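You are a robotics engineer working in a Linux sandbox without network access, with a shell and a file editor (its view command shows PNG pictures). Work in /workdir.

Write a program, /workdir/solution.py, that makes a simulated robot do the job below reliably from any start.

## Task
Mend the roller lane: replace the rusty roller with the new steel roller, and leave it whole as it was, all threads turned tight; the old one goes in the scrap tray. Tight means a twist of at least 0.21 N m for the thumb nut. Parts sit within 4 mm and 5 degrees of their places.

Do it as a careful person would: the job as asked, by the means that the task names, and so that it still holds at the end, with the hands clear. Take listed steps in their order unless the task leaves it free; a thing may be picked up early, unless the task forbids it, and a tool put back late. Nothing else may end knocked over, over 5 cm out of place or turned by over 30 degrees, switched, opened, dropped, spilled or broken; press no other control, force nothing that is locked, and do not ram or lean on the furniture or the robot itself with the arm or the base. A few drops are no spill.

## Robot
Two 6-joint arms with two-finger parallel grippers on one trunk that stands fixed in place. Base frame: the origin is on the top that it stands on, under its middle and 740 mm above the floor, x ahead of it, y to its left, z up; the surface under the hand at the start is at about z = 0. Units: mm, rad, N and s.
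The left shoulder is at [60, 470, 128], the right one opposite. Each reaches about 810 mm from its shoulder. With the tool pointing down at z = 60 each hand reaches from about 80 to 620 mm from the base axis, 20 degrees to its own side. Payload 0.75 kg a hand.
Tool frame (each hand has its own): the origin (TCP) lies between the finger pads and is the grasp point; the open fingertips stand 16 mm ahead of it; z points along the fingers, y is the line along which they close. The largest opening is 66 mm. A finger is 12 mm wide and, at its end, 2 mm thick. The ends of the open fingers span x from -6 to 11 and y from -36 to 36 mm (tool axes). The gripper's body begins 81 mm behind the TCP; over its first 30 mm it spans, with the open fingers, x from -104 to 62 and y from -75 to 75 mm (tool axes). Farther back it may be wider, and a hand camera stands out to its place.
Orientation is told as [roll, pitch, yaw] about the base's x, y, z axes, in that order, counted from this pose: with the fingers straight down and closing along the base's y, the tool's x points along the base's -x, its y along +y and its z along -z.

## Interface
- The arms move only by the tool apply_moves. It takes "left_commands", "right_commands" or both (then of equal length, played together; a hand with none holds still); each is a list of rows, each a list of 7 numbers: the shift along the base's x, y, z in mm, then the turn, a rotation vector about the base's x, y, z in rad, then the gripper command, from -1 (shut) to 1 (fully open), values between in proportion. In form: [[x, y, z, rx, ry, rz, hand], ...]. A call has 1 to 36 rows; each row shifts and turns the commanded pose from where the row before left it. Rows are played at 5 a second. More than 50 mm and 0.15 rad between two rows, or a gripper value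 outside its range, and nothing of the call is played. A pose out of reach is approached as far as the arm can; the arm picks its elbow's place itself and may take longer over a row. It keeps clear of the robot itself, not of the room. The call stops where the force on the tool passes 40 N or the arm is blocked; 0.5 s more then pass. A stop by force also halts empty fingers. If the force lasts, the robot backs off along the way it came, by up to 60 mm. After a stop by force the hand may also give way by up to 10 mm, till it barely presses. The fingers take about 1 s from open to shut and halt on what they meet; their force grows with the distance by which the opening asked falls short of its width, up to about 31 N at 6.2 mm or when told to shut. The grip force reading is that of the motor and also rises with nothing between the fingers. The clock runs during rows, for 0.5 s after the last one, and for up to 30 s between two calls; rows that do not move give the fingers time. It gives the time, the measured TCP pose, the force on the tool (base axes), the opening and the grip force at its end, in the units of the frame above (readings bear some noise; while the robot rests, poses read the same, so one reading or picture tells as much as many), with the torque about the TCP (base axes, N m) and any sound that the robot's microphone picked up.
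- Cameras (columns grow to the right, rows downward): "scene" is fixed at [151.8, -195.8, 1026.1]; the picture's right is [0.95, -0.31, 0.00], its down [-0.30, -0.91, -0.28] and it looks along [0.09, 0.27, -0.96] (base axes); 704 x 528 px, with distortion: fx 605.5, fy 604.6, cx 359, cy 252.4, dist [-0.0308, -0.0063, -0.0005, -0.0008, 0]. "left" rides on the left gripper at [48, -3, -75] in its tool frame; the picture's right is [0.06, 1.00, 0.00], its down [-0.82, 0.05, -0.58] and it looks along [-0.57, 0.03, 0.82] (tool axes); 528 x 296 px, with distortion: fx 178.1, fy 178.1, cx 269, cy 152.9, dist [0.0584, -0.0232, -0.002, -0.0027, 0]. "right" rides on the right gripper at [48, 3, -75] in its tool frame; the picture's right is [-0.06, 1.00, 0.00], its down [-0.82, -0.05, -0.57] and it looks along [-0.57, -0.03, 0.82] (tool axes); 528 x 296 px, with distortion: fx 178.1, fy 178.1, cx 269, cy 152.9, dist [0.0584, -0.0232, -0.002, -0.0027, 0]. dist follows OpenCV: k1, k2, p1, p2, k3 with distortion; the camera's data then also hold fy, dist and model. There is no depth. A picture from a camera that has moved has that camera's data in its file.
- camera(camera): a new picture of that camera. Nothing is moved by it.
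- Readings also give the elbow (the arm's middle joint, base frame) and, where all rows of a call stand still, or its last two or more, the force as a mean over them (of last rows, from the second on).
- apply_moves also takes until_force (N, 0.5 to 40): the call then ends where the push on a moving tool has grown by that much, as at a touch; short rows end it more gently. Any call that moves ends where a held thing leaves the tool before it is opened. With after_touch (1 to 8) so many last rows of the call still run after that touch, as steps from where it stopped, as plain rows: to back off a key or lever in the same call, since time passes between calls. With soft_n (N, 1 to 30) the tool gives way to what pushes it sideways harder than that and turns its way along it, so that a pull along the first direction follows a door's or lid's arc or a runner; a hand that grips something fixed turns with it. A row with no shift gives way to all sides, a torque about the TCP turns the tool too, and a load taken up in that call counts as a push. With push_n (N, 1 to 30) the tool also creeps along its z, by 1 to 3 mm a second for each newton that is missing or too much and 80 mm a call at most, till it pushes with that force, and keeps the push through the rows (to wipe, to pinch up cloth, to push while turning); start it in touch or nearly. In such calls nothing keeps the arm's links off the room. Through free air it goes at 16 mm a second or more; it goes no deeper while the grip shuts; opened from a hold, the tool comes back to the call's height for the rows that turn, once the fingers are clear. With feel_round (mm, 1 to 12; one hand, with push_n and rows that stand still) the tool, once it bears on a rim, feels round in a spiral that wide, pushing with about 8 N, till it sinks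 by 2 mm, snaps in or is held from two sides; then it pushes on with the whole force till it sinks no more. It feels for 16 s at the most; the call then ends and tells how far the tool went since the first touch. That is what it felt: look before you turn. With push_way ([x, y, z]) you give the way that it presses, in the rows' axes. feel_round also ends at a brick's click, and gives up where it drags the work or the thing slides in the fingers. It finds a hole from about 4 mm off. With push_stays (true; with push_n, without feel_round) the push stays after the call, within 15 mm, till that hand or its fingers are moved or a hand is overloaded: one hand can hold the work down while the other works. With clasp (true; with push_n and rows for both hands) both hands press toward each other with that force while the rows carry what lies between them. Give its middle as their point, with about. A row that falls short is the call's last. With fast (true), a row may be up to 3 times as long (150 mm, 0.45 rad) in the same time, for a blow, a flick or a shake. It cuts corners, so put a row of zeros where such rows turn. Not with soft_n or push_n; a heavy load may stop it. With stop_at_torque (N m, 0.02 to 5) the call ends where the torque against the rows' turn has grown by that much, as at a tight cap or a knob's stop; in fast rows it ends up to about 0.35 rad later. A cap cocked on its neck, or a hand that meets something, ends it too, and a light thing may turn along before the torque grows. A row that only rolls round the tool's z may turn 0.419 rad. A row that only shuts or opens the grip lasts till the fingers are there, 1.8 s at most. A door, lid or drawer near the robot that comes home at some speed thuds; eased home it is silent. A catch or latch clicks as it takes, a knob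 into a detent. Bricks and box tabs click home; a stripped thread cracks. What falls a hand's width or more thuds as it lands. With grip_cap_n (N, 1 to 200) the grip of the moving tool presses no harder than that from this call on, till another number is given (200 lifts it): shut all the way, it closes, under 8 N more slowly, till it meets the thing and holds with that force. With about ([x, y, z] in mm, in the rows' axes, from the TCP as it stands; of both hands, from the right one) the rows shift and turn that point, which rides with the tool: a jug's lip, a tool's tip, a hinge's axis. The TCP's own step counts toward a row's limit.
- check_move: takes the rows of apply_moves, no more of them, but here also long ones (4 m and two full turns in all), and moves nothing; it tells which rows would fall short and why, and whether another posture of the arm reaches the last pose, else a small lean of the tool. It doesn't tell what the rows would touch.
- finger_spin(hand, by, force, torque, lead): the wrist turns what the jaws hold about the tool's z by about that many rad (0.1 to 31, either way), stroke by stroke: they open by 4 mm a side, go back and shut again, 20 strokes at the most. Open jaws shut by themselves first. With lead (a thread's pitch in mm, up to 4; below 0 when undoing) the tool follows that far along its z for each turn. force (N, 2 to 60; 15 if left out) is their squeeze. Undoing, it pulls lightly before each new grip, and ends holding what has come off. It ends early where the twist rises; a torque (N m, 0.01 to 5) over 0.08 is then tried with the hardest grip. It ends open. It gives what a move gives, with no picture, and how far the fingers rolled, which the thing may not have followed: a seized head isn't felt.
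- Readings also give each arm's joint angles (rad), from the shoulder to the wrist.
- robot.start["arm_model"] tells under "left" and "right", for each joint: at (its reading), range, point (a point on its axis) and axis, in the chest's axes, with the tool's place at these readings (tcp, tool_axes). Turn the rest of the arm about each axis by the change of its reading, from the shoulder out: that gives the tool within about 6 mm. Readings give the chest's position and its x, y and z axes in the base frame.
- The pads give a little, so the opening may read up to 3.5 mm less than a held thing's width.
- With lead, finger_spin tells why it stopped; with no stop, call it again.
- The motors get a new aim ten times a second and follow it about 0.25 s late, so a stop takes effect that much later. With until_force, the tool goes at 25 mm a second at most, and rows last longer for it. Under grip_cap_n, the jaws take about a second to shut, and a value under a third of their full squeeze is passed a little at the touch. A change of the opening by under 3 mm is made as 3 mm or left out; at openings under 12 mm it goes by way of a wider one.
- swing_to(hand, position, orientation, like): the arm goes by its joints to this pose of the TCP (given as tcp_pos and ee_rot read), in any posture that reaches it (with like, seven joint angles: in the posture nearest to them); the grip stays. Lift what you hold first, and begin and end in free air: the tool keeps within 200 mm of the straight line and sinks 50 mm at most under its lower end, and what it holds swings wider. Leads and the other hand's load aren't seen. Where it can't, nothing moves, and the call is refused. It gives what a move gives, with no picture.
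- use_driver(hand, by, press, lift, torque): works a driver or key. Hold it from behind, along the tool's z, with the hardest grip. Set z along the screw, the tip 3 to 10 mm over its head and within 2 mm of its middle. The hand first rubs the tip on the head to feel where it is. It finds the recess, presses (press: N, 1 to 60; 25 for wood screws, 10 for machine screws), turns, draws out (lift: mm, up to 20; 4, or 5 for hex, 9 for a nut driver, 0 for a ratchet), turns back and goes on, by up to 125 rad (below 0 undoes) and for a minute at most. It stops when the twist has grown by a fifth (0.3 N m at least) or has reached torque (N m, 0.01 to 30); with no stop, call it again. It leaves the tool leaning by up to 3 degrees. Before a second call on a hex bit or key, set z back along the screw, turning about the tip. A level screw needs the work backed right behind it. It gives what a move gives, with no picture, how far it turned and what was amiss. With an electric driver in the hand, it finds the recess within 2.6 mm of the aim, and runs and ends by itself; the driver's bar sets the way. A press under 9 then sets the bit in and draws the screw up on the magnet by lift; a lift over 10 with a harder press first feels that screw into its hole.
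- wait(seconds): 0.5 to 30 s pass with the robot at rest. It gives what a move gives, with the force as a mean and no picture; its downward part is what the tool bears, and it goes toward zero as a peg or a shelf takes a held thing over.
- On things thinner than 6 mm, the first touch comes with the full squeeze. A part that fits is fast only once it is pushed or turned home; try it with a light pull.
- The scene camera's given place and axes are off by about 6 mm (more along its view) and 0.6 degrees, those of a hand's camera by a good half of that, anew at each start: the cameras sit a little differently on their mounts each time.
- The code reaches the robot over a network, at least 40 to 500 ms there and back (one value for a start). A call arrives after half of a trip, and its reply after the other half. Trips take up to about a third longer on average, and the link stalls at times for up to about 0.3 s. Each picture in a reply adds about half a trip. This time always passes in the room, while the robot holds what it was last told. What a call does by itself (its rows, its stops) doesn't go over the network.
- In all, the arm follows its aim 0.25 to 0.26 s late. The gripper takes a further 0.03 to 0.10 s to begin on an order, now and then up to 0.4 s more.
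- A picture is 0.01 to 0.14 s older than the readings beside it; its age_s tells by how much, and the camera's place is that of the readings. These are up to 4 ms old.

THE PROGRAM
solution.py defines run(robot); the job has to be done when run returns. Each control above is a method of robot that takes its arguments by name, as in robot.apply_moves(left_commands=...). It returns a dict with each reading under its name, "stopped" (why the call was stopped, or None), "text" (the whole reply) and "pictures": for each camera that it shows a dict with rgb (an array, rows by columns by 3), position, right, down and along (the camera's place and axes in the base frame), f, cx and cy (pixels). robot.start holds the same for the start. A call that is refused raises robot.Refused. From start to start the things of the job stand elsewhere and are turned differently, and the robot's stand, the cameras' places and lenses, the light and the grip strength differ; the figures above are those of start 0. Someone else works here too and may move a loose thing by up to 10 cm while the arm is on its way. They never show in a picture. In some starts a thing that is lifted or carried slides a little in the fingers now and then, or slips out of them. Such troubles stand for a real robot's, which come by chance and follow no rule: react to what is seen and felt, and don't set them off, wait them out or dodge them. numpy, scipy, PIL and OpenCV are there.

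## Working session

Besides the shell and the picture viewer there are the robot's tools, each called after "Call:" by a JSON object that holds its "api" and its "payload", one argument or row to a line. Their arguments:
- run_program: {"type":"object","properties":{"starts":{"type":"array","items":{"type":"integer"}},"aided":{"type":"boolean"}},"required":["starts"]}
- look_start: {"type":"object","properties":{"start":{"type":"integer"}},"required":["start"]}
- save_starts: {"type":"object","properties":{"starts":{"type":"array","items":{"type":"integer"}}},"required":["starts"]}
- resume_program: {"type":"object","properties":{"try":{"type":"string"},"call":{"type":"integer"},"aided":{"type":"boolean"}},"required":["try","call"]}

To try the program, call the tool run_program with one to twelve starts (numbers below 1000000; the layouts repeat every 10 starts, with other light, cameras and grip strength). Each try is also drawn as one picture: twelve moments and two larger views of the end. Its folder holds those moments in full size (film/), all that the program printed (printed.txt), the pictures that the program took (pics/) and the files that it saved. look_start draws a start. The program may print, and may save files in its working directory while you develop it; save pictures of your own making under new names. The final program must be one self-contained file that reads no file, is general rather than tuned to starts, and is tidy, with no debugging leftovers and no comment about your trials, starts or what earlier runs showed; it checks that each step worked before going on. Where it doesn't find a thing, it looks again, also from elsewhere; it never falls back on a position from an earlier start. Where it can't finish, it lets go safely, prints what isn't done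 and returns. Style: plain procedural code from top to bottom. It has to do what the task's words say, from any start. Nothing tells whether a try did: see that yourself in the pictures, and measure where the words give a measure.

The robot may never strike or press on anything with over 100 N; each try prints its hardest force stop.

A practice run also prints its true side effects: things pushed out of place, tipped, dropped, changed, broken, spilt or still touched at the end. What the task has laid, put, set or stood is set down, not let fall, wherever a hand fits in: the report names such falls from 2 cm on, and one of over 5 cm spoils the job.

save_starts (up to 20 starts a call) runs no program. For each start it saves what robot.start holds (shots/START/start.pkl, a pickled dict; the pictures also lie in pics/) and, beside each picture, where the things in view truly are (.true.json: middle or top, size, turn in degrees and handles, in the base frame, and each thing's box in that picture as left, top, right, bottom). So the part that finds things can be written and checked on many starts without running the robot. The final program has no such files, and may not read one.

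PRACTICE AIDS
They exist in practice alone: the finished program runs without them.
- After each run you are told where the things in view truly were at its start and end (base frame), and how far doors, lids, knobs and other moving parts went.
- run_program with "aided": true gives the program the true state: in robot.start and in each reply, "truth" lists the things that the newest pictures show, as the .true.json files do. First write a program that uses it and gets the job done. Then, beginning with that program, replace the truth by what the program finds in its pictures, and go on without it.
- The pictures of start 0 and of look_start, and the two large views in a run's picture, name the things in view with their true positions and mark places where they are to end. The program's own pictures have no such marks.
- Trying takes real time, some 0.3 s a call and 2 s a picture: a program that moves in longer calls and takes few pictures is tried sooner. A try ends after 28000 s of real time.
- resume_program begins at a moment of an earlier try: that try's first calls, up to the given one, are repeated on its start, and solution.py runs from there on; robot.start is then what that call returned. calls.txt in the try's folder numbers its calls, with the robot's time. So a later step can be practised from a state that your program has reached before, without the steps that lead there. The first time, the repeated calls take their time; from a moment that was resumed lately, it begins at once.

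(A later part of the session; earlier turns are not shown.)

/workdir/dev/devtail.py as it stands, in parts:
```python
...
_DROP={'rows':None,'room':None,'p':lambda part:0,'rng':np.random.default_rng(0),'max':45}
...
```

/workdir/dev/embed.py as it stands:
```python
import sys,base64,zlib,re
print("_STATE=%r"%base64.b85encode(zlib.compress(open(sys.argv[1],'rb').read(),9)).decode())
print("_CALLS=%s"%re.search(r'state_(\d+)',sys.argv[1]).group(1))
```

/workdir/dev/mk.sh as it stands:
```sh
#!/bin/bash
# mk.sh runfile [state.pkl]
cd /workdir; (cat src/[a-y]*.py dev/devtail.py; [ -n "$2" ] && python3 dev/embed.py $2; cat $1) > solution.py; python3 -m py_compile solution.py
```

```bash
cd /workdir && cat src/g_parts.py src/h_nut.py
```

```text
# ---------------------------------------------------------------- handling parts

def tool_pose(arm, part, at, twist):
    """The tool's pose when it holds a part that is at this pose, with the hold it has or is to take."""
    return at @ twist @ (inv(arm["in_hand"]) if arm["held"] is part else part["hold"] @ POINT_DOWN)


def twist_for(arm, part, at):
    """How to turn the grip about a part's axes of symmetry so that the arm reaches it. None if it cannot."""
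    out = at[:2, 3] - arm["shoulder"]
    outward = wrap(np.arctan2(out[1], out[0]) - yaw_of(at))
    yaws = {"nut": [outward], "bar": [0.0, np.pi], "roller": sorted([0.0, np.pi], key=lambda yaw: abs(wrap(yaw - outward)))}
    for lean in np.array([0, 6, -6, 12, -12] if part["kind"] == "roller" else [0]) * DEG:
        for yaw in yaws[part["kind"]]:
            twist = flat(0, 0, 0, yaw) @ pose(turn=(lean, 0, 0))
            T = tool_pose(arm, part, at, twist)
            postures = [posture(arm, T), posture(arm, backed(T, CRUISE + 10))]
            if all(q is not None and abs(q[5]) < 2.7 for q in postures):
                return twist
    return None


def reach(arm, part, at):
    twist = twist_for(arm, part, at)
    if twist is None:
        raise Trouble(f"the {part['name']}'s place is out of the {arm['hand']} arm's reach")
    return twist


def look(room, arm, thing):
    """Corrects the arm and the hold from a picture of a thing. Returns whether the thing is where it should be."""
    view = take_view(room, arm)
    if thing["place"] is not None or thing["kind"] == "lane":
        return locate(arm, view, room["lane"], (0.5, 0, 0.002))
    return locate(arm, view, thing, (3, 0, 0.02))


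def find_again(room, arm, thing):
    """Finds a thing that may not be where it was. One that has left a raised place may lie anyhow."""
    thing = room["lane"] if thing["place"] is not None else thing
    before = thing["at"]
    seen = inspect(room, arm, thing)
    if thing["home"] is None and not seen:
        hunt(room, thing, before[2, 3], yaw_of(before))
    elif not seen or (before[2, 3] > thing["half"][2] + 8 and norm(gap(thing["at"], before)[:2]) > 35):
        lose(room, thing, "is not where it was")


def approach(room, arm, part):
    """Brings the open fingers round a part, looking at it on the way."""
    if part["kind"] == "nut":
        rise(arm)
        learn_command(arm)
    for _ in range(4):
        twist = reach(arm, part, position(room, part))

        def above(height):
            return tool_pose(arm, part, position(room, part), twist) @ pose((0, 0, -height))

        travel(room, arm, backed(above(0), CRUISE))
        set_grip(arm, part["width"] + part["gap"])
        seen = look(room, arm, part)
        for height in (35, 0):
            if seen:
                line(arm, above(height), 12)
                seen = look(room, arm, part)
                settle(arm, above(height))
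        if seen:
            return
        find_again(room, arm, part)
    lose(room, part, "cannot be seen from close by")


def grip(room, arm, part):
    """Shuts the fingers on a part, checks its width, and notes how it sits in them."""
    if not -5 < set_grip(arm, 0) - part["width"] < 2.5:
        set_grip(arm, part["width"] + part["gap"])
        lose(room, part, "is not between the fingers")
    arm["in_hand"] = inv(where(arm)) @ position(room, part)
    arm["in_hand"][1, 3] = 0
    if part["kind"] != "bar":
        arm["in_hand"][:3, :3] = inv(part["hold"] @ POINT_DOWN)[:3, :3]


def lift(room, arm, part, height=CRUISE):
    """Draws a gripped part up and out of wherever it sits."""
    part["at"], part["place"], arm["held"] = position(room, part), None, part
    if part is room["spare"] and norm(gap(part["at"], room["cradle"]["at"])[:3]) < 15:
        room["cradle"]["at"] = part["at"]
    rebuild(room)
    line(arm, where(arm) @ pose((0, 0, -12)), 4)
    line(arm, backed(where(arm), height), 7)
    take_view(room, arm)


def pick_up(room, arm, part):
    approach(room, arm, part)
    grip(room, arm, part)
    lift(room, arm, part)


def let_go(arm, gap_wanted=None):
    """Opens the fingers round the part, which stays where it is."""
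    part = arm["held"]
    ease(arm)
    part["at"], arm["held"] = levelled(where(arm) @ arm["in_hand"]), None
    set_grip(arm, part["width"] + (gap_wanted or part["gap"]))


def set_down(room, arm, at):
    """Sets the part down, by touch, on a level surface."""
    part = arm["held"]
    twist = reach(arm, part, at)
    travel(room, arm, backed(tool_pose(arm, part, at, twist), CRUISE))
    take_view(room, arm)
    goal = tool_pose(arm, part, at, twist)
    line(arm, raised(goal, 30), 12)
    if lower(arm, raised(goal, -12), 3.0) > 12 + 9:
        room["bare"] &= ~covered([dict(part, at=at)], 10)
        raise Trouble(f"something is in the way of the {part['name']}")
    let_go(arm)
    part["at"][2, 3], part["hold"] = at[2, 3], part["shapes"][part["lie"]]["hold"]
    line(arm, where(arm) @ pose((0, 0, -35)), 7)
    if not look(room, arm, part):
        find_again(room, arm, part)


def put_on_bench(room, arm, arms):
    """Sets the held part down on its spot, or on a new one for these arms if something has come too near that.

    Where the bench has no room between the arms, the old roller changes hands on the new one's empty cradle.
    """
    part = arm["held"]
    if part["spot"] is None or (covered([dict(part, at=part["spot"])], 15) & covered(lying_about(room), 0)).any():
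        share_bench(room, [part], arms)
    spot, part["spot"] = part["spot"], None
    if spot is None and part is room["rusty"] and room["spare"]["place"] is not None:
        spot = room["cradle"]["at"]
    if spot is None:
        raise Trouble(f"there is no free place for the {part['name']}")
    set_down(room, arm, spot)


def seat(room, arm, depth):
    """Lowers the part into its home in the lane, till it is this far above it."""
    part, lane = arm["held"], room["lane"]
    entry = (SIDE_TOP if part["kind"] == "roller" else STUD_TOP) - (part["home"][2, 3] - part["half"][2])
    for _ in range(4):
        twist = reach(arm, part, lane["at"] @ part["home"])

        def above(height):
            return raised(tool_pose(arm, part, lane["at"] @ part["home"], twist), height)

        if norm(gap(above(0), where(arm))[:2]) > 12:
            travel(room, arm, backed(above(0), max(CRUISE, above(entry + 20)[2, 3])))
            if not look(room, arm, lane):
                find_again(room, arm, lane)
                continue
        line(arm, above(entry + 7), 8)
        look(room, arm, lane)
        settle(arm, above(entry + 3.5))
        trim(arm, above(0))
        lower(arm, above(entry - 4.5), 2.0, stiff_wrist=True)
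        if work_down(arm, above(0), depth):
            return
        line(arm, above(entry + 10), 5, free=False)
    raise Trouble(f"the {part['name']} does not go into its place")


def offset_seen(room, arm, part, play):
    """How far a part in the lane is from its place, in the lane's axes."""
    view, lane = take_view(room, arm), room["lane"]
    place, part["place"] = part["place"], None
    rebuild(room)
    rest_of_lane, part["place"] = lane["body"], place
    rebuild(room)
    if locate(arm, view, lane, (0.5, 0, 0.002)):
        T = inv(view["T"]) @ lane["at"]
        result = fit(view, part["body"], T @ place, T @ pose(place[:3, 3]), [play, play, 4, 0.01, 0.01, 0.01], [(rest_of_lane, T)])
        if result["share"] > part["share"]:
            return result["x"][:3]
    lose(room, part, "does not show in its place")


def put_in_lane(room, arm):
    part = arm["held"]
    seat(room, arm, 0.0)
    let_go(arm)
    part["place"] = part["home"]
    rebuild(room)
    line(arm, where(arm) @ pose((0, 0, -40)), 7)
    if norm(offset_seen(room, arm, part, 2.0)) > 4:
        lose(room, part, "does not sit in its place")


# ---------------------------------------------------------------- the thumb nuts

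STROKE = 2.7
THREAD = 8.0
TIGHT = 0.21


def set_nut_height(room, nut, height):
    nut["place"] = raised(nut["home"], np.clip(height, 0, THREAD))
    rebuild(room)


def nut_height(nut):
    """How far a nut on its stud is above its seat."""
    return nut["place"][2, 3] - nut["home"][2, 3]


def regrip(room, arm, nut, angle):
    """Opens the fingers, turns the wrist to an angle clear of the rail, looks at the nut and grips it anew."""
    ease(arm)
    set_grip(arm, nut["width"] + nut["gap"])
    line(arm, raised(where(arm), 7 if arm["command"] is not None else 25))
    learn_command(arm)
    roll(arm, angle - wrist(arm))
    set_nut_height(room, nut, nut_height(nut) + offset_seen(room, arm, nut, 0.3)[2])
    at = position(room, nut)
    goal = tool_pose(arm, nut, at, flat(0, 0, 0, yaw_of(where(arm) @ POINT_DOWN) - yaw_of(at)))
    settle(arm, goal)
    trim(arm, goal, 0.8)
    grip(room, arm, nut)


def turn_nut(room, arm, nut, angle, step, **options):
    """Turns the gripped nut till the wrist is at an angle. Returns why it stopped short, or None."""
    before = wrist(arm)
    stopped = roll(arm, angle - before, step, **options)
    set_nut_height(room, nut, nut_height(nut) + PITCH * (wrist(arm) - before) / (2 * np.pi))
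    if not stopped:
        arm["friction"].append(abs(reading(arm, "ft_torque")[2]))
    return stopped


def comes_off(arm):
    """Pulls lightly. A free nut rises with the hand."""
    start = where(arm)
    for asked in np.arange(2.5, 13, 2.5):
        line(arm, raised(start, asked), free=False)
        risen = where(arm)[2, 3] - start[2, 3]
        if risen > 4.5:
            return True
        if asked - risen > 5.5 or reading(arm, "force")[2] < -13:
            break
    ease(arm)
    return False


def unscrew(room, arm, nut):
    approach(room, arm, nut)
    for _ in range(14):
        regrip(room, arm, nut, -STROKE)
        if turn_nut(room, arm, nut, STROKE, 0.4):
            raise Trouble(f"the {nut['name']} does not turn")
        if nut_height(nut) > THREAD - 0.1 and comes_off(arm):
            return lift(room, arm, nut)
    raise Trouble(f"the {nut['name']} does not come off")


def start_nut(room, arm, nut):
    """Sets the held nut on its stud and gives it the first turn under a light push."""
    seat(room, arm, THREAD)
    arm["held"] = None
    set_nut_height(room, nut, THREAD)
    turn_nut(room, arm, nut, -STROKE, 0.2)


def tighten(arm):
    """Turns on in small steps. Returns whether the twist, less the wrist's own friction, came to be well over tight."""
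    friction = np.percentile(arm["friction"], 70)
    twists = []
    while wrist(arm) > -STROKE and (len(twists) < 8 or max(twists) > 0.08):
        roll(arm, -0.05)
        twists.append(reading(arm, "ft_torque")[2] - friction)
        if len(twists) > 2 and min(twists[-2:]) > (1.7 if len(twists) < 30 else 1.35) * TIGHT:
            return True
    return False


def screw_down(room, arm, nut):
    """Runs a nut on its stud down to its seat and tightens it."""
    resisted = False
    for _ in range(20):
        regrip(room, arm, nut, STROKE)
        if resisted and nut_height(nut) < THREAD / 2:
            if tighten(arm):
                return
            resisted = False
            continue
        if nut_height(nut) > THREAD - 1.0:
            lower(arm, raised(where(arm), -3), 1.5)
        resisted = turn_nut(room, arm, nut, -STROKE, 0.3 if nut_height(nut) > 2.2 else 0.12, stop_at_torque=0.12)
    raise Trouble(f"the {nut['name']} does not come tight")
```

```bash
cd /workdir && cat src/c_vision.py; cat dev/v.py | head -80
```

```text
# ---------------------------------------------------------------- pictures

BROWN = np.float32([125, 94, 59])


def colour_maps(rgb):
    """How much each pixel looks like each material, from 0 to 1. The bench's brown sets the exposure."""
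    soft = cv2.GaussianBlur(rgb, (0, 0), 0.6)
    for _ in range(2):
        r, g, b = cv2.split(soft)
        hue, tint = (g - b) / np.maximum(r - b, 4), (r - b) / (r + 10)
        brown = (np.abs(hue - 0.53) < 0.12) & (np.abs(tint - 0.49) < 0.13) & (r > 50)
        if brown.mean() > 0.05:
            soft = soft * (BROWN / np.median(soft[::3, ::3][brown[::3, ::3]], 0)) ** 0.7
    maps = np.zeros((8,) + r.shape, np.float32)
    maps[BLUE] = ramp((b - r) / (b + 12), 0.12, 0.35)
    maps[YELLOW] = ramp(hue, 0.62, 0.72) * ramp(tint + 0.25 * ramp(r, 190, 240), 0.34, 0.46) * ramp(r, 70, 110)
    maps[RED] = ramp(hue, 0.30, 0.18) * ramp(tint, 0.14, 0.26) * ramp(r, 40, 70)
    maps[RUST] = ramp(hue, 0.18, 0.28) * ramp(hue, 0.49, 0.42) * ramp(tint, 0.42, 0.54) * ramp(r, 30, 55)
    plain = (1 - maps[BLUE]) * (1 - maps[RED]) * (1 - maps[YELLOW])
    maps[STEEL] = plain * ramp(tint, 0.45, 0.37) * ramp(g, 45, 80)
    maps[GREY] = plain * ramp(tint, 0.38, 0.26) * ramp(g, 150, 110)
    maps[BENCH] = ramp(tint, 0.35, 0.44) * ramp(tint, 0.68, 0.60) * ramp(hue, 0.36, 0.45) * ramp(hue, 0.72, 0.63)
    maps[HOLE] = -1.5 * np.log(r + g + b + 20)
    return maps


def make_view(picture, gains=1):
    rgb = np.float32(np.minimum(picture["rgb"] * gains, 255 * np.min(gains)))
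    T = np.eye(4)
    T[:3, :3] = Rotation.from_matrix(np.array([picture[k] for k in ("right", "down", "along")]).T).as_matrix()
    T[:3, 3] = picture["position"]
    return {"rgb": rgb, "maps": colour_maps(rgb), "T": T, "free": np.ones(rgb.shape[:2], bool),
            "f": np.array([picture["f"], picture.get("fy", picture["f"])]),
            "c": np.array([picture["cx"], picture["cy"]]),
            "dist": np.array(picture.get("dist", np.zeros(5)), float)}


def distort(view, xy):
    k1, k2, p1, p2, k3 = view["dist"]
    x, y = xy[..., 0], xy[..., 1]
    r2 = x * x + y * y
    q = np.minimum(r2, 3.2)
    k = 1 + q * (k1 + q * (k2 + q * k3))
    return np.stack([x * k + 2 * p1 * x * y + p2 * (r2 + 2 * x * x), y * k + p1 * (r2 + 2 * y * y) + 2 * p2 * x * y], -1)


def project(view, points):
    """Pixels of points given in the camera's frame."""
    xy = np.clip(points[..., :2] / np.maximum(points[..., 2:], 1e-3), -6, 6)
    return distort(view, xy) * view["f"] + view["c"]


def rays(view, pixels):
    """Directions in the camera's frame (z = 1) that the pixels look along."""
    goal = (np.asarray(pixels, float) - view["c"]) / view["f"]
    xy = goal.copy()
    for _ in range(8):
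        xy += goal - distort(view, xy)
    return np.concatenate([xy, np.ones(xy.shape[:-1] + (1,))], -1)


def usable(view, pixels, margin=2):
    height, width = view["free"].shape
    x, y = np.round(pixels[..., 0]).astype(int), np.round(pixels[..., 1]).astype(int)
    inside = (x >= margin) & (x < width - margin) & (y >= margin) & (y < height - margin)
    return inside & view["free"][np.clip(y, 0, height - 1), np.clip(x, 0, width - 1)]


def sample(image, pixels):
    pixels = pixels.astype(np.float32)
    return cv2.remap(image, pixels[..., 0], pixels[..., 1], cv2.INTER_LINEAR, borderMode=cv2.BORDER_REPLICATE)


def cast(things, directions):
    """Depth and material of the first thing that each ray meets. Poses are in the camera's frame."""
    depth = np.full(len(directions), np.inf)
    material = np.full(len(directions), BENCH)
    for body, T in things:
        eye = inv(T)[:3, 3]
        d = T[:3, :3].T @ directions.T
        d[np.abs(d) < 1e-9] = 1e-9
        slowness = 1 / d
        width = np.abs(slowness)
        for axis, centre, half, stuff in body["solids"]:
            o = eye - centre
            middle, reach = -o[:, None] * slowness, half[:, None] * width
            near, far = (middle - reach).max(0), (middle + reach).min(0)
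            hit = np.flatnonzero((near < far) & (near > 0) & (near < depth))
            near, far = near[hit], far[hit]
            if axis is not None:
                i, j = (axis + 1) % 3, (axis + 2) % 3
                a, b = d[i, hit] ** 2 + d[j, hit] ** 2, o[i] * d[i, hit] + o[j] * d[j, hit]
                square = b * b - a * (o[i] ** 2 + o[j] ** 2 - half[i] ** 2)
                root = np.sqrt(np.maximum(square, 0))
                near = np.maximum(near, (-b - root) / a)
                inside = (square > 0) & (near < np.minimum(far, (root - b) / a)) & (near < depth[hit])
                if stuff == HOLE:
                    stuff = np.where(far < (root - b) / a, BEYOND, HOLE)[inside]
                hit, near = hit[inside], near[inside]
            depth[hit], material[hit] = near, stuff
    return depth, material


def outline(body, eye):
    """Points and tangents, about 1 mm apart, on a body's edges and on its cylinders' sides as seen from the eye."""
    points, tangents = [body["points"]], [body["tangents"]]
    for axis, centre, half, stuff in body["solids"]:
        if axis is not None and half[axis] > 3 and stuff != HOLE:
            along, radius = np.eye(3)[axis], half[axis - 1]
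            toward = (eye - centre) * (1 - along)
            share = min(radius / norm(toward), 1.0)
            toward = toward / norm(toward)
            for side in (-1, 1):
                rim = centre + radius * (share * toward + side * np.sqrt(1 - share ** 2) * np.cross(along, toward))
                line = rim + np.outer(np.arange(1 - half[axis], half[axis]), along)
                points.append(line)
                tangents.append(np.tile(along, (len(line), 1)))
    return np.vstack(points), np.vstack(tangents)


def expected_edges(view, body, T, others):
    """The body's edges that should show in the picture, with the materials on their two sides."""
    points, tangents = outline(body, inv(T)[:3, 3])
    seen = apply(T, points)
    pixels = project(view, seen)
    keep = np.flatnonzero((seen[:, 2] > 15) & usable(view, pixels, 4))
    points, tangents, seen, pixels = points[keep], tangents[keep], seen[keep], pixels[keep]
    way = project(view, seen + 0.2 * tangents @ T[:3, :3].T) - pixels
    normals = way[:, ::-1] * [1, -1] / (norm(way, axis=1, keepdims=True) + 1e-9)
    things = [(body, T)] + list(others)
    keep = np.flatnonzero(cast(things, seen / seen[:, 2:])[0] > seen[:, 2] - 0.7)
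    cells = pixels[keep] // 4 @ [4, 4000] + np.round(np.arctan2(*normals[keep].T) / (np.pi / 4)) % 4
    keep = keep[np.unique(cells, return_index=True)[1]]
    points, pixels, normals = points[keep], pixels[keep], normals[keep]
    beside = pixels + np.array([-2.2, -0.3, 0.3, 2.2])[:, None, None] * normals
    stuff = cast(things, rays(view, beside).reshape(-1, 3))[1].reshape(4, -1)
    keep = (stuff[0] == stuff[1]) & (stuff[2] == stuff[3]) & (stuff[1] != stuff[2])
    keep &= (usable(view, beside) & (stuff != BEYOND)).all(0)
    return points[keep], pixels[keep], normals[keep], stuff[1][keep], stuff[2][keep]


def summit(curves, best):
    """Where between its neighbours each curve's peak lies, in steps."""
    a, b, c = (curves[np.arange(len(best)), best + k] for k in (-1, 0, 1))
    return np.clip(0.5 * (a - c) / np.minimum(a - 2 * b + c, -1e-6), -1, 1)


def refine(misses, x, trust, prior, reach):
    """Robust least squares on misses in pixels over a shift and a turn. Returns them and their covariance."""
    for width in np.geomspace(reach, max(0.22 * reach, 0.55), 5):
        miss = misses(x)
        J = np.array([(misses(x + step) - miss) / step.sum() for step in np.diag([1e-2] * 3 + [1e-4] * 3)]).T
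        weight = trust / (1 + (miss / width) ** 2) ** 2
        cov = inv(J.T @ (J * weight[:, None]) + prior)
        x = x - cov @ (J.T @ (weight * miss) + prior @ x)
    return x, cov


def find_edges(view, pixels, normals, before, behind, reach):
    """How far along its normal each edge truly lies, and whether it was found."""
    steps = np.arange(-reach - 3, reach + 3.01, 0.5)
    line = pixels[:, None] + steps[:, None] * normals[:, None]
    maps = np.array([sample(m, line) for m in view["maps"]])
    rows = np.arange(len(pixels))
    sign = maps[before, rows] * (behind != HOLE)[:, None] - maps[behind, rows] * (before != HOLE)[:, None]
    side = normals[:, None, ::-1] * [1, -1]
    colour = sum(sample(view["rgb"], line + k * side) for k in (-0.8, 0, 0.8)) / 3
    count = len(steps) - 12
    contrast = sum(sign[:, 6 - k:6 - k + count] - sign[:, 6 + k:6 + k + count] for k in (2, 3, 4, 5)) / 4
    slope = norm(colour[:, 7:7 + count] - colour[:, 5:5 + count], axis=2)
    peak = (slope >= np.roll(slope, 1, 1)) & (slope >= np.roll(slope, -1, 1)) & usable(view, line[:, 6:6 + count])
    peak[:, [0, -1]] = False
    score = np.where(peak, np.minimum(contrast, 1.5) + 0.5 * slope / (slope + 30) - 0.35 * np.abs(steps[6:-6]) / reach, -9)
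    best = np.clip(score.argmax(1), 1, count - 2)
    return steps[6 + best] + 0.5 * summit(slope, best), peak[rows, best] & (contrast[rows, best] > 0.45) & (slope[rows, best] > 4)


def fit(view, body, T0, pivot, spread, others=(), reaches=(10, 6, 4, 3)):
    """Refines a body's pose in the camera's frame on the picture's edges.

    T0 is the pose expected; spread is how far it may be off (or the covariance), along and about the axes of pivot.
    others are bodies with their poses, which hide it or show behind it.
    """
    spread = np.asarray(spread, float)
    prior = inv(spread if spread.ndim == 2 else np.diag(spread ** 2))
    back = inv(pivot)
    x = np.zeros(6)

    def moved(values):
        return pivot @ pose(values[:3], values[3:]) @ back @ T0

    result = {"T": T0, "share": 0.0, "count": 0, "x": x, "cov": inv(prior)}
    for reach in reaches:
        points, pixels, normals, before, behind = expected_edges(view, body, moved(x), others)
        result["expected"] = len(points)
        if len(points) < 8:
            return result
        offset, found = find_edges(view, pixels, normals, before, behind, reach)
        if found.sum() < 8:
            return result
        points, normals = points[found], normals[found]
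        goal = (pixels[found] * normals).sum(1) + offset[found]

        def misses(values):
            return (project(view, apply(moved(values), points)) * normals).sum(1) - goal

        x, cov = refine(misses, x, 0.4, prior, reach)
        good = np.abs(misses(x)) < 1.2
        result.update(T=moved(x), share=good.sum() / len(found), count=int(good.sum()), x=x, cov=cov)
    return result


def from_above(view, image, grid, height):
    """A picture's values at the places of a level grid, and which of those the picture shows."""
    seen = apply(inv(view["T"]), np.dstack([grid, np.full(grid.shape[:2], height)]))
    pixels = project(view, seen)
    shown = usable(view, pixels) & (seen[..., 2] > 0.3 * norm(seen, axis=2))
    return sample(image, pixels), shown.astype(np.float32)


def square_grid(centre, cells, size):
    steps = size * np.arange(-cells, cells + 1)
    return np.dstack(np.meshgrid(centre[0] + steps, centre[1] + steps))


def white_balance(picture):
    """A camera's gains that give the bench, the commonest brownish colour within reach, its usual tint."""
    view = make_view(picture)
    grid = np.dstack(np.meshgrid(np.arange(60, 460, 4.0), np.arange(-450, 450, 4.0)))
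    colours, shown = from_above(view, cv2.GaussianBlur(view["rgb"], (0, 0), 1.5), grid, 0.0)
    casts = np.log((colours[(shown > 0) & (colours[..., 0] > 45)] + 0.5) / BROWN)
    casts -= casts.mean(1, keepdims=True)
    counts, edges, _ = np.histogram2d(casts[:, 0], casts[:, 2], 60, [(-0.3, 0.3)] * 2)
    red, blue = edges[list(np.unravel_index(cv2.GaussianBlur(counts, (0, 0), 1.5).argmax(), counts.shape))] + 0.005
    return np.exp([-red, red + blue, -blue])


def top_view(body, grid):
    """Material and height of the body, seen from straight above, at the places of a grid in its frame."""
    material, top = np.full(grid.shape[:-1], BENCH), np.full(grid.shape[:-1], -np.inf)
    for axis, centre, half, stuff in body["solids"]:
        off = np.abs(grid - centre[:2]) / half[:2]
        hit = ((norm(off, axis=-1) if axis == 2 else off.max(-1)) <= 1) & (top < centre[2] + half[2])
        material[hit], top[hit] = stuff, centre[2] + half[2]
    return material, top


def depth_in(mask, size):
    """How far each cell lies inside a mask, in mm."""
    return size * np.minimum(cv2.distanceTransform(np.uint8(mask), cv2.DIST_L2, 5), 1000)


def search(view, thing, near, radius, turns, barred):
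    """Looks for a thing that lies level within a radius of a pose, turned by one of the turns.

    Returns the best pose and its score, 1 for a perfect match. barred tells which places to leave out.
    """
    size = 2.0 if thing["half"][1] < 40 else 3.0
    cells, reach = int((norm(thing["half"][:2]) + 24) / size), int(radius / size)
    material, _ = top_view(thing["body"], square_grid((0, 0), cells, size))
    grid = square_grid(near[:2, 3], cells + reach, size)
    value, shown = from_above(view, view["maps"][BENCH] + view["maps"][RED], grid, near[2, 3])
    foreign = cv2.blur(shown * (1 - value), (7, 7)) > 0.4
    alone = (depth_in(depth_in(foreign, size) < 55, size) > 62) | (thing["kind"] == "lane")
    layers = []
    for stuff in set(range(BLUE, HOLE)) & set(material.ravel()):
        inside = np.float32(material == stuff)
        if inside.sum() > 0.08 * (material != BENCH).sum() and (stuff != YELLOW or thing["kind"] != "nut"):
            away = depth_in(material != stuff, size)
            height = near[2, 3] + np.median([centre[2] for _, centre, _, other in thing["body"]["solids"] if other == stuff])
            value, shown = from_above(view, view["maps"][stuff], grid, height)
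            ring = np.float32((away > 8) & (away < 22))
            layers += [(shown * (1.5 * (value * alone) - 0.5), inside / inside.sum()), (-shown * value, ring / ring.sum())]
    places = square_grid(near[:2, 3], reach, size)
    cost = 0.05 * norm(places - near[:2, 3], axis=2) / radius + 9 * barred(places)
    best = (near, -9.0)
    for turn in turns:
        yaw = yaw_of(near) + turn
        M = cv2.getRotationMatrix2D((cells, cells), -yaw / DEG, 1)
        score = sum(cv2.matchTemplate(image, cv2.warpAffine(mask, M, mask.shape), cv2.TM_CCORR) for image, mask in layers)
        score = 2 * score / len(layers) - cost
        row, column = np.unravel_index(score.argmax(), score.shape)
        if score[row, column] > best[1]:
            best = (flat(*places[row, column], near[2, 3], yaw), float(score[row, column]))
    return best

import sys,pickle,json,time,glob,os
sys.path.insert(0,'/workdir')
for f in sorted(glob.glob('/workdir/src/[a-y]*.py')): exec(compile(open(f).read(),f,'exec'))
np.set_printoptions(suppress=True,precision=2,linewidth=170)
def overlay(view,things,sc=2.5,crop=None,text='',gamma=0.8,reach=3,others=()):
    im=(255*(view['rgb'][:,:,::-1]/255)**gamma).astype(np.uint8)
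    im=cv2.resize(im,None,fx=sc,fy=sc,interpolation=cv2.INTER_CUBIC)
    for i,(b,T) in enumerate(things):
        pts,px,n,a,c=expected_edges(view,b,T,[t for j,t in enumerate(things) if j!=i]+list(others))
        if len(px)==0: continue
        off,ok=find_edges(view,px,n,a,c,reach)
        for p,nn,o,k in zip(px,n,off,ok):
            q=tuple(((p+0.5)*sc*16-8).astype(int))
            cv2.circle(im,q,18,(0,255,0) if k and abs(o)<1 else ((255,255,0) if k else (255,0,255)),-1,cv2.LINE_AA,4)
    if crop: im=im[int(crop[1]*sc):int(crop[3]*sc),int(crop[0]*sc):int(crop[2]*sc)].copy()
    cv2.putText(im,text,(4,im.shape[0]-6),0,0.5,(255,255,255),1)
    return im
def sheet(ims,cols,out='/workdir/dev/z.png'):
    H=max(i.shape[0] for i in ims);W=max(i.shape[1] for i in ims)
    ims=[cv2.copyMakeBorder(i,0,H-i.shape[0],0,W-i.shape[1],cv2.BORDER_CONSTANT) for i in ims]
    while len(ims)%cols: ims.append(np.zeros_like(ims[0]))
    cv2.imwrite(out,np.vstack([np.hstack(ims[k:k+cols]) for k in range(0,len(ims),cols)]))
def start(s): return pickle.load(open(f'/workdir/shots/{s}/start.pkl','rb'))
def truth(s):
    T={}
    for c in ['scene','left','right']:
        for t in json.load(open(f'/workdir/shots/{s}/pics/000_{c}.true.json'))['things']:
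            if 'centre' in t: T[(t['name'],tuple(t['centre']))]=t
    return list(T.values())
def true_lane(s):
    T=truth(s); t=[t for t in T if t['name']=='roller lane frame'][0]
    n=np.array([t['centre'] for t in T if t['name']=='steel roller' and t['centre'][2]>40]); n=n[np.argsort(-n[:,1])]
    d=n[-1]-n[0]
    return flat(*t['centre'][:2],0,np.arctan2(d[1],d[0]))
def vec(T): return np.r_[T[:3,3],turn_of(T)/DEG]
def tool(r,h='left'):
    T=np.eye(4); T[:3,:3]=Rotation.from_euler('xyz',r[h+'_ee_rot']).as_matrix()@np.diag([-1.,1,-1]); T[:3,3]=r[h+'_tcp_pos']; return T
def views(run):
    out=[]
    if not os.path.exists(run): run=sorted(glob.glob(f'/workdir/runs/{run}*'))[-1]
    with open(run+'/views.pkl','rb') as f:
        while True:
            try: out.append(pickle.load(f))
            except EOFError: break
    return out
def live(d):
    d=dict(d); d['rgb']=d['rgb'].astype(np.float32); d['maps']=colour_maps(d['rgb']); return d
def plain(d,sc=1.0,crop=None,gamma=0.8,text=None):
    im=(255*(d['rgb'][:,:,::-1]/255)**gamma).astype(np.uint8)
    if crop: im=im[crop[1]:crop[3],crop[0]:crop[2]]
    im=cv2.resize(im,None,fx=sc,fy=sc,interpolation=cv2.INTER_CUBIC)
    cv2.putText(im,text or d.get('tag',''),(4,im.shape[0]-6),0,0.5,(255,255,255),1); return im

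def lane_state(gone=0,rusty=3):
    solids=frame_solids()
    for k,x in enumerate(SLOTS): solids+=placed(roller_solids(RUST if k==rusty else STEEL),flat(x,0,AXLE_Z,np.pi/2))
    for y in (-SIDE_Y,SIDE_Y):
        if y<0 or gone<3: solids+=placed(bar_solids(12,GREY),flat(0,y,56))
        if y<0 or gone<2: solids+=placed(bar_solids(26,YELLOW),flat(0,y,75))
        if y<0 or gone<1: solids+=placed(nut_solids(),flat(0,y,96))
    return make_body(solids)

def fits(run):
    out=[]
    if not os.path.exists(run): run=sorted(glob.glob(f'/workdir/runs/{run}*'))[-1]
    with open(run+'/fits.pkl','rb') as f:
        while True:
            try: out.append(pickle.load(f))
            except EOFError: break
    return out
def show_fit(run,n,k=-1,sc=1.6,crop=None,V=None,F=None):
    V=V or views(run); F=[f for f in (F or fits(run)) if f[0]==n]
    v=live(V[n])
    if not F: return plain(v,sc,crop)
    _,sol,T0,piv,spread,others,reaches,r=F[k]
    return overlay(v,[(make_body(sol),r['T'])],sc,crop,f"{n} {r['share']:.2f}/{r['count']}",others=[(make_body(s),T) for s,T in others])

def load_state(path):
    import io
    class U(pickle.Unpickler):
```

```bash
cd /workdir && cat > dev/x14.py <<'E'
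_DROP['p']=lambda part: 0.2
E
dev/mk.sh dev/x14.py && echo ok
```

```text
ok
```

Call:
{"api": "run_program", "payload": {
  "starts": [30,31,33,35],
  "aided": true
}}

```text
start 30: the program ran to its end; ended at 2570 s after 1451 calls; force stops 0; side effects: none; picture: runs/026_start30/film.png
truly, at the start (base frame, mm): roller lane frame middle [199.0, 149.0, 51.0], turned -91.0 degrees; steel roller middle [203.0, 286.0, 45.0], turned -91.0 degrees; steel roller middle [201.0, 231.0, 45.0], turned -91.0 degrees; steel roller middle [200.0, 176.0, 45.0], turned -91.0 degrees; steel roller middle [355.0, -76.0, 30.0], turned -90.0 degrees; steel roller middle [197.0, 66.0, 45.0], turned -91.0 degrees; steel roller middle [196.0, 11.0, 45.0], turned -91.0 degrees; guide rail middle [114.0, 151.0, 75.0], turned -91.0 degrees; keeper bar middle [285.0, 146.0, 56.0], turned -91.0 degrees; guide rail middle [285.0, 146.0, 75.0], turned -91.0 degrees; thumb nut middle [114.0, 151.0, 96.0], turned -91.0 degrees; thumb nut middle [285.0, 146.0, 96.0], turned -91.0 degrees; rusty roller middle [198.0, 121.0, 45.0], turned -91.0 degrees; scrap tray top [351.0, -203.0, 4.0], turned -105.0 degrees; scrap tray middle [351.0, -203.0, 18.0], turned -105.0 degrees; roller lane leaflet middle [650.0, 113.0, 133.0], turned -87.0 degrees
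truly, at the end (base frame, mm): roller lane frame middle [199.0, 149.0, 51.0], turned -91.0 degrees; steel roller middle [203.0, 285.0, 45.0], turned -91.0 degrees; steel roller middle [201.0, 230.0, 45.0], turned -91.0 degrees; steel roller middle [200.0, 175.0, 45.0], turned -91.0 degrees; steel roller middle [200.0, 121.0, 45.0], turned 88.0 degrees; steel roller middle [197.0, 65.0, 45.0], turned -91.0 degrees; steel roller middle [196.0, 10.0, 45.0], turned -91.0 degrees; keeper bar middle [114.0, 152.0, 56.0], turned -92.0 degrees; guide rail middle [114.0, 150.0, 75.0], turned -91.0 degrees; keeper bar middle [285.0, 147.0, 56.0], turned -91.0 degrees; guide rail middle [285.0, 147.0, 75.0], turned -91.0 degrees; thumb nut middle [114.0, 151.0, 96.0], turned 39.0 degrees; thumb nut middle [285.0, 146.0, 96.0], turned 28.0 degrees; rusty roller middle [352.0, -208.0, 20.0], turned 74.0 degrees; scrap tray top [355.0, -204.0, 4.0], turned -105.0 degrees
Trouble: the near keeper bar slipped out of the fingers.
Trouble: the rusty roller slipped out of the fingers.
Trouble: the near guide rail slipped out of the fingers.
Trouble: the far thumb nut slipped out of the fingers.
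Trouble: the far thumb nut leaves the fingers no room.
Trouble: the far thumb nut leaves the fingers no room.
The lane is mended, and the rusty roller is in the scrap tray.

start 31: the program ran to its end; ended at 1297 s after 719 calls; force stops 0; side effects: none; picture: runs/026_start31/film.png
truly, at the start (base frame, mm): roller lane frame middle [297.0, 263.0, 51.0], turned -111.0 degrees; steel roller middle [346.0, 392.0, 45.0], turned -111.0 degrees; steel roller middle [327.0, 340.0, 45.0], turned -111.0 degrees; steel roller middle [307.0, 289.0, 45.0], turned -111.0 degrees; steel roller middle [355.0, -76.0, 30.0], turned -90.0 degrees; steel roller middle [268.0, 186.0, 45.0], turned -111.0 degrees; steel roller middle [248.0, 135.0, 45.0], turned -111.0 degrees; keeper bar middle [217.0, 294.0, 56.0], turned -111.0 degrees; guide rail middle [217.0, 294.0, 75.0], turned -111.0 degrees; keeper bar middle [377.0, 233.0, 56.0], turned -111.0 degrees; guide rail middle [377.0, 233.0, 75.0], turned -111.0 degrees; thumb nut middle [217.0, 294.0, 96.0], turned -111.0 degrees; thumb nut middle [377.0, 233.0, 96.0], turned -111.0 degrees; rusty roller middle [287.0, 238.0, 45.0], turned -111.0 degrees; scrap tray top [412.0, -179.0, 4.0], turned -83.0 degrees; scrap tray middle [412.0, -179.0, 18.0], turned -83.0 degrees
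truly, at the end (base frame, mm): roller lane frame middle [297.0, 263.0, 51.0], turned -111.0 degrees; steel roller middle [347.0, 392.0, 45.0], turned -111.0 degrees; steel roller middle [327.0, 341.0, 45.0], turned -111.0 degrees; steel roller middle [307.0, 289.0, 45.0], turned -111.0 degrees; steel roller middle [355.0, -76.0, 30.0], turned -90.0 degrees; steel roller middle [268.0, 187.0, 45.0], turned -111.0 degrees; steel roller middle [248.0, 135.0, 45.0], turned -111.0 degrees; keeper bar middle [484.0, 630.0, 6.0], turned -40.0 degrees; guide rail middle [415.0, 601.0, 13.0], turned -40.0 degrees; keeper bar middle [448.0, 480.0, 6.0], turned -40.0 degrees; guide rail middle [462.0, 187.0, 13.0], turned -110.0 degrees; thumb nut middle [224.0, 697.0, 8.0], turned 136.0 degrees; thumb nut middle [65.0, 184.0, 8.0], turned -16.0 degrees; rusty roller middle [400.0, -217.0, 20.0], turned -81.0 degrees; scrap tray top [413.0, -184.0, 4.0], turned -81.0 degrees
Trouble: the near keeper bar slipped out of the fingers.
Trouble: the rusty roller slipped out of the fingers.
Trouble: the rusty roller cannot be seen from close by.
Trouble: the rusty roller is not between the fingers.
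Trouble: the rusty roller leaves the fingers no room.
Trouble: the rusty roller leaves the fingers no room.
Trouble: the rusty roller cannot be seen from close by.
Trouble: the rusty roller is not between the fingers.
Giving up: it did not work in seven attempts.
Not done: scrap the rusty roller, refit the new roller, refit the far keeper bar, refit the far guide rail, refit the near keeper bar, refit the near guide rail, screw on the far thumb nut, screw on the near thumb nut.

start 33: the program ran to its end; ended at 5334 s after 3525 calls; force stops 0; side effects: none; picture: runs/026_start33/film.png
truly, at the start (base frame, mm): roller lane frame middle [275.0, 218.0, 51.0], turned -77.0 degrees; steel roller middle [245.0, 352.0, 45.0], turned -77.0 degrees; steel roller middle [257.0, 298.0, 45.0], turned -77.0 degrees; steel roller middle [269.0, 245.0, 45.0], turned -77.0 degrees; steel roller middle [255.0, -76.0, 30.0], turned -90.0 degrees; steel roller middle [294.0, 138.0, 45.0], turned -77.0 degrees; steel roller middle [306.0, 84.0, 45.0], turned -77.0 degrees; keeper bar middle [192.0, 199.0, 56.0], turned -77.0 degrees; guide rail middle [192.0, 199.0, 75.0], turned -77.0 degrees; keeper bar middle [359.0, 237.0, 56.0], turned -77.0 degrees; guide rail middle [359.0, 237.0, 75.0], turned -77.0 degrees; thumb nut middle [192.0, 199.0, 96.0], turned -77.0 degrees; thumb nut middle [359.0, 237.0, 96.0], turned -77.0 degrees; rusty roller middle [281.0, 191.0, 45.0], turned -77.0 degrees; scrap tray top [223.0, -178.0, 4.0], turned -95.0 degrees; scrap tray middle [223.0, -178.0, 18.0], turned -95.0 degrees
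truly, at the end (base frame, mm): roller lane frame middle [275.0, 218.0, 51.0], turned -77.0 degrees; steel roller middle [245.0, 352.0, 45.0], turned -77.0 degrees; steel roller middle [257.0, 298.0, 45.0], turned -77.0 degrees; steel roller middle [269.0, 244.0, 45.0], turned -77.0 degrees; steel roller middle [281.0, 191.0, 45.0], turned 103.0 degrees; steel roller middle [294.0, 137.0, 45.0], turned -77.0 degrees; steel roller middle [306.0, 83.0, 45.0], turned -77.0 degrees; keeper bar middle [192.0, 198.0, 56.0], turned -77.0 degrees; guide rail middle [413.0, 498.0, 9.0], turned 5.0 degrees; keeper bar middle [359.0, 236.0, 56.0], turned -77.0 degrees; guide rail middle [359.0, 237.0, 75.0], turned -77.0 degrees; thumb nut middle [-12.0, 188.0, 8.0], turned 33.0 degrees; thumb nut middle [548.0, 434.0, 8.0], turned 100.0 degrees; rusty roller middle [218.0, -177.0, 20.0], turned -95.0 degrees; scrap tray top [223.0, -177.0, 4.0], turned -95.0 degrees
Trouble: the near guide rail slipped out of the fingers.
Trouble: the far keeper bar slipped out of the fingers.
Trouble: the near guide rail slipped out of the fingers.
Trouble: the near guide rail slipped out of the fingers.
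Trouble: the near guide rail slipped out of the fingers.
Trouble: the near guide rail cannot be laid upright.
Trouble: the near guide rail slipped out of the fingers.
Trouble: the near guide rail slipped out of the fingers.
Trouble: the near guide rail cannot be laid upright.
Giving up: it did not work in seven attempts.
Not done: refit the near guide rail, screw on the far thumb nut, screw on the near thumb nut.

start 35: the program ran to its end; ended at 2196 s after 1561 calls; force stops 0; side effects: none; picture: runs/026_start35/film.png
truly, at the start (base frame, mm): roller lane frame middle [295.0, 213.0, 51.0], turned -74.0 degrees; steel roller middle [257.0, 345.0, 45.0], turned -74.0 degrees; steel roller middle [272.0, 292.0, 45.0], turned -74.0 degrees; steel roller middle [288.0, 240.0, 45.0], turned -74.0 degrees; steel roller middle [255.0, -76.0, 30.0], turned -90.0 degrees; steel roller middle [318.0, 134.0, 45.0], turned -74.0 degrees; steel roller middle [333.0, 81.0, 45.0], turned -74.0 degrees; keeper bar middle [213.0, 190.0, 56.0], turned -74.0 degrees; guide rail middle [213.0, 190.0, 75.0], turned -74.0 degrees; keeper bar middle [377.0, 237.0, 56.0], turned -74.0 degrees; guide rail middle [377.0, 237.0, 75.0], turned -74.0 degrees; thumb nut middle [213.0, 190.0, 96.0], turned -74.0 degrees; thumb nut middle [377.0, 237.0, 96.0], turned -74.0 degrees; rusty roller middle [303.0, 187.0, 45.0], turned -74.0 degrees; roller lane leaflet middle [576.0, 112.0, 133.0], turned -87.0 degrees; scrap tray middle [146.0, -214.0, 18.0], turned -73.0 degrees
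truly, at the end (base frame, mm): roller lane frame middle [295.0, 213.0, 51.0], turned -74.0 degrees; steel roller middle [257.0, 346.0, 45.0], turned -74.0 degrees; steel roller middle [272.0, 293.0, 45.0], turned -74.0 degrees; steel roller middle [288.0, 240.0, 45.0], turned -74.0 degrees; steel roller middle [302.0, 186.0, 45.0], turned 106.0 degrees; steel roller middle [318.0, 134.0, 45.0], turned -74.0 degrees; steel roller middle [333.0, 82.0, 45.0], turned -74.0 degrees; keeper bar middle [213.0, 190.0, 56.0], turned -74.0 degrees; guide rail middle [212.0, 190.0, 75.0], turned -74.0 degrees; keeper bar middle [377.0, 238.0, 56.0], turned -74.0 degrees; guide rail middle [378.0, 236.0, 75.0], turned -74.0 degrees; thumb nut middle [213.0, 190.0, 96.0], turned -105.0 degrees; thumb nut middle [377.0, 237.0, 96.0], turned 15.0 degrees; rusty roller middle [145.0, -217.0, 20.0], turned 106.0 degrees; scrap tray top [146.0, -214.0, 4.0], turned -73.0 degrees
Trouble: the far thumb nut slipped out of the fingers.
Trouble: the far keeper bar slipped out of the fingers.
Trouble: the near keeper bar slipped out of the fingers.
The lane is mended, and the rusty roller is in the scrap tray.
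```

```bash
cd /workdir && ls runs/026_start31 | head -30 && grep -n "DROP" runs/026_start31/log.txt && awk '/DROP rusty/{f=1} f' runs/026_start31/log.txt | grep -v "locate lane" | cut -c1-230 | head -120
```

```text
calls.txt
film
film.png
fits.pkl
log.txt
pics
printed.txt
solution.py
state_139.pkl
state_175.pkl
state_213.pkl
state_29.pkl
state_329.pkl
state_360.pkl
state_373.pkl
state_428.pkl
state_487.pkl
state_518.pkl
state_564.pkl
state_603.pkl
state_642.pkl
state_672.pkl
views.pkl
1173:      DROP rusty roller [392.5, -157.4, 197.6] opening 0.0
      DROP rusty roller [392.5, -157.4, 197.6] opening 0.0
    TROUBLE inspect the rusty roller slipped out of the fingers
  TROUBLE find_again the rusty roller slipped out of the fingers
TROUBLE scrap the rusty roller slipped out of the fingers
grip 12.0 F=[2.4, 1.5, 1.3] T=[-0.13, 0.02, -0.02] o=12.0 g=0.0
CHECKPOINT 487 put_right rusty roller t 770.1 cpu 19
put_right rusty roller [c487]
  find_fallen rusty roller [c487]
    find_again left lane [c487]
      inspect left lane [c487]
        v89 search lane [ 293.5  255.1    0.  -112.9] 0.52 was [ 293.5  255.1    0.  -110.9] 0.3s
       -> True
    views_round [ 391.  -160.4  192.5   78.5] [c490]
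     -> [{'rgb': array([[[160.8 , 127.  ,  83.58],
        [159.8 , 126.  ,  81.59],
        [160.8 , 124.  ,  80.6 ],
        ...,
        [ 45.23, 105.  , 166.17],
        [ 44.22, 101.  , 161.19],
        [ 44.22, 100.  , 157.21]],

       [[162.81, 128.  ,  83.58],
        [160.8 , 126.  ,  81.59],
        [160.8 , 126.  ,  81.59],
        ...,
        [ 41.21, 103.  , 164.18],
        [ 41.21,  97.  , 155.22],
        [ 47.24,  96.  , 148.26]],

       [[163.82, 129.  ,  82.59],
        [159.8 , 124.  ,  79.6 ],
        [157.79, 124.  ,  78.61],
        ...,
        [ 50.25, 108.  , 163.18],
        [ 54.27, 104.  , 154.23],
        [ 49.25,  90.  , 131.34]],

       ...,

       [[ 40.2 ,  35.  ,  24.88],
        [ 36.18,  32.  ,  22.89],
        [ 37.19,  33.  ,  23.88],
        ...,
        [ 25.13,  23.  ,  14.93],
        [ 28.14,  24.  ,  17.91],
        [ 29.15,  25.  ,  18.91]],

       [[ 39.2 ,  35.  ,  25.87],
        [ 36.18,  34.  ,  23.88],
        [ 36.18,  34.  ,  24.88],
        ...,
        [ 27.14,  24.  ,  14.93],
        [ 28.14,  25.  ,  16.92],
        [ 31.16,  29.  ,  21.89]],

       [[ 39.2 ,  36.  ,  27.86],
        [ 39.2 ,  35.  ,  25.87],
        [ 39.2 ,  37.  ,  26.87],
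        ...,
        [ 26.13,  25.  ,  14.93],
        [ 30.15,  28.  ,  20.9 ],
        [ 16.08,  12.  ,   6.97]]], shape=(296, 528, 3), dtype=float32), 'maps': array([[[ 1.  ,  1.  ,  1.  , ...,  0.  ,  0.  ,  0.  ],
        [ 1.  ,  1.  ,  1.  , ...,  0.  ,  0.  ,  0.  ],
        [ 1.  ,  1.  ,  1.  , ...,  0.  ,  0.  ,  0.  ],
        ...,
        [ 0.  ,  0.  ,  0.  , ...,  0.  ,  0.  ,  0.  ],
        [ 0.  ,  0.  ,  0.  , ...,  0.  ,  0.  ,  0.  ],
        [ 0.  ,  0.  ,  0.  , ...,  0.  ,  0.  ,  0.  ]],

       [[ 0.  ,  0.  ,  0.  , ...,  1.  ,  1.  ,  1.  ],
        [ 0.  ,  0.  ,  0.  , ...,  1.  ,  1.  ,  1.  ],
        [ 0.  ,  0.  ,  0.  , ...,  1.  ,  1.  ,  1.  ],
        ...,
        [ 0.  ,  0.  ,  0.  , ...,  0.  ,  0.  ,  0.  ],
        [ 0.  ,  0.  ,  0.  , ...,  0.  ,  0.  ,  0.  ],
        [ 0.  ,  0.  ,  0.  , ...,  0.  ,  0.  ,  0.  ]],

       [[ 0.  ,  0.  ,  0.  , ...,  0.  ,  0.  ,  0.  ],
        [ 0.  ,  0.  ,  0.  , ...,  0.  ,  0.  ,  0.  ],
        [ 0.  ,  0.  ,  0.  , ...,  0.  ,  0.  ,  0.  ],
        ...,
        [ 0.  ,  0.  ,  0.  , ...,  0.  ,  0.  ,  0.  ],
        [ 0.  ,  0.  ,  0.  , ...,  0.  ,  0.  ,  0.  ],
        [ 0.  ,  0.  ,  0.  , ...,  0.  ,  0.  ,  0.  ]],

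       ...,

       [[ 0.  ,  0.  ,  0.  , ...,  0.  ,  0.  ,  0.  ],
        [ 0.  ,  0.  ,  0.  , ...,  0.  ,  0.  ,  0.  ],
        [ 0.  ,  0.  ,  0.  , ...,  0.  ,  0.  ,  0.  ],
        ...,
        [ 0.  ,  0.  ,  0.  , ...,  0.  ,  0.  ,  0.  ],
        [ 0.  ,  0.  ,  0.  , ...,  0.  ,  0.  ,  0.  ],
        [ 0.  ,  0.  ,  0.  , ...,  0.  ,  0.  ,  0.  ]],

       [[ 0.  ,  0.  ,  0.  , ...,  0.  ,  0.  ,  0.  ],
        [ 0.  ,  0.  ,  0.  , ...,  0.  ,  0.  ,  0.  ],
        [ 0.  ,  0.  ,  0.  , ...,  0.  ,  0.  ,  0.  ],
        ...,
        [ 0.65,  0.71,  0.78, ...,  0.61,  0.78,  0.88],
        [ 0.78,  0.81,  0.92, ...,  0.5 ,  0.75,  0.93],
        [ 0.92,  0.85,  0.93, ...,  0.55,  0.85,  0.79]],

       [[-8.69, -8.68, -8.67, ..., -8.43, -8.39, -8.37],
        [-8.69, -8.68, -8.67, ..., -8.43, -8.37, -8.34],
        [-8.69, -8.67, -8.66, ..., -8.45, -8.39, -8.31],
        ...,
        [-6.92, -6.88, -6.88, ..., -6.46, -6.52, -6.57],
        [-6.93, -6.9 , -6.89, ..., -6.48, -6.55, -6.57],
        [-6.96, -6.94, -6.94, ..., -6.51, -6.54, -6.35]]], shape=(8, 296, 528), dtype=float32), 'T': array([[   0.26,    0.79,    0.56,  316.71],
       [   0.97,   -0.18,   -0.18, -142.29],
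       [  -0.04,    0.59,   -0.81,  281.4 ],
       [   0.  ,    0.  ,    0.  ,    1.  ]]), 'free': array([[ True,  True,  True, ...,  True,  True,  True],
       [ True,  True,  True, ...,  True,  True,  True],
       [ True,  True,  True, ...,  True,  True,  True],
       ...,
       [False, False, False, ..., False, False, False],
       [False, False, False, ..., False, False, False],
       [False, False, False, ..., False, False, False]], shape=(296, 528)), 'f': array([178.1, 178.1]), 'c': array([269. , 152.9]), 'dist': array([ 0.06, -0.02, -0.  , -0.  ,  0.  ]), 'n': 90}, {'rgb': array([[[157.79, 126.  ,  82
        [155.78, 124.  ,  79.6 ],
```

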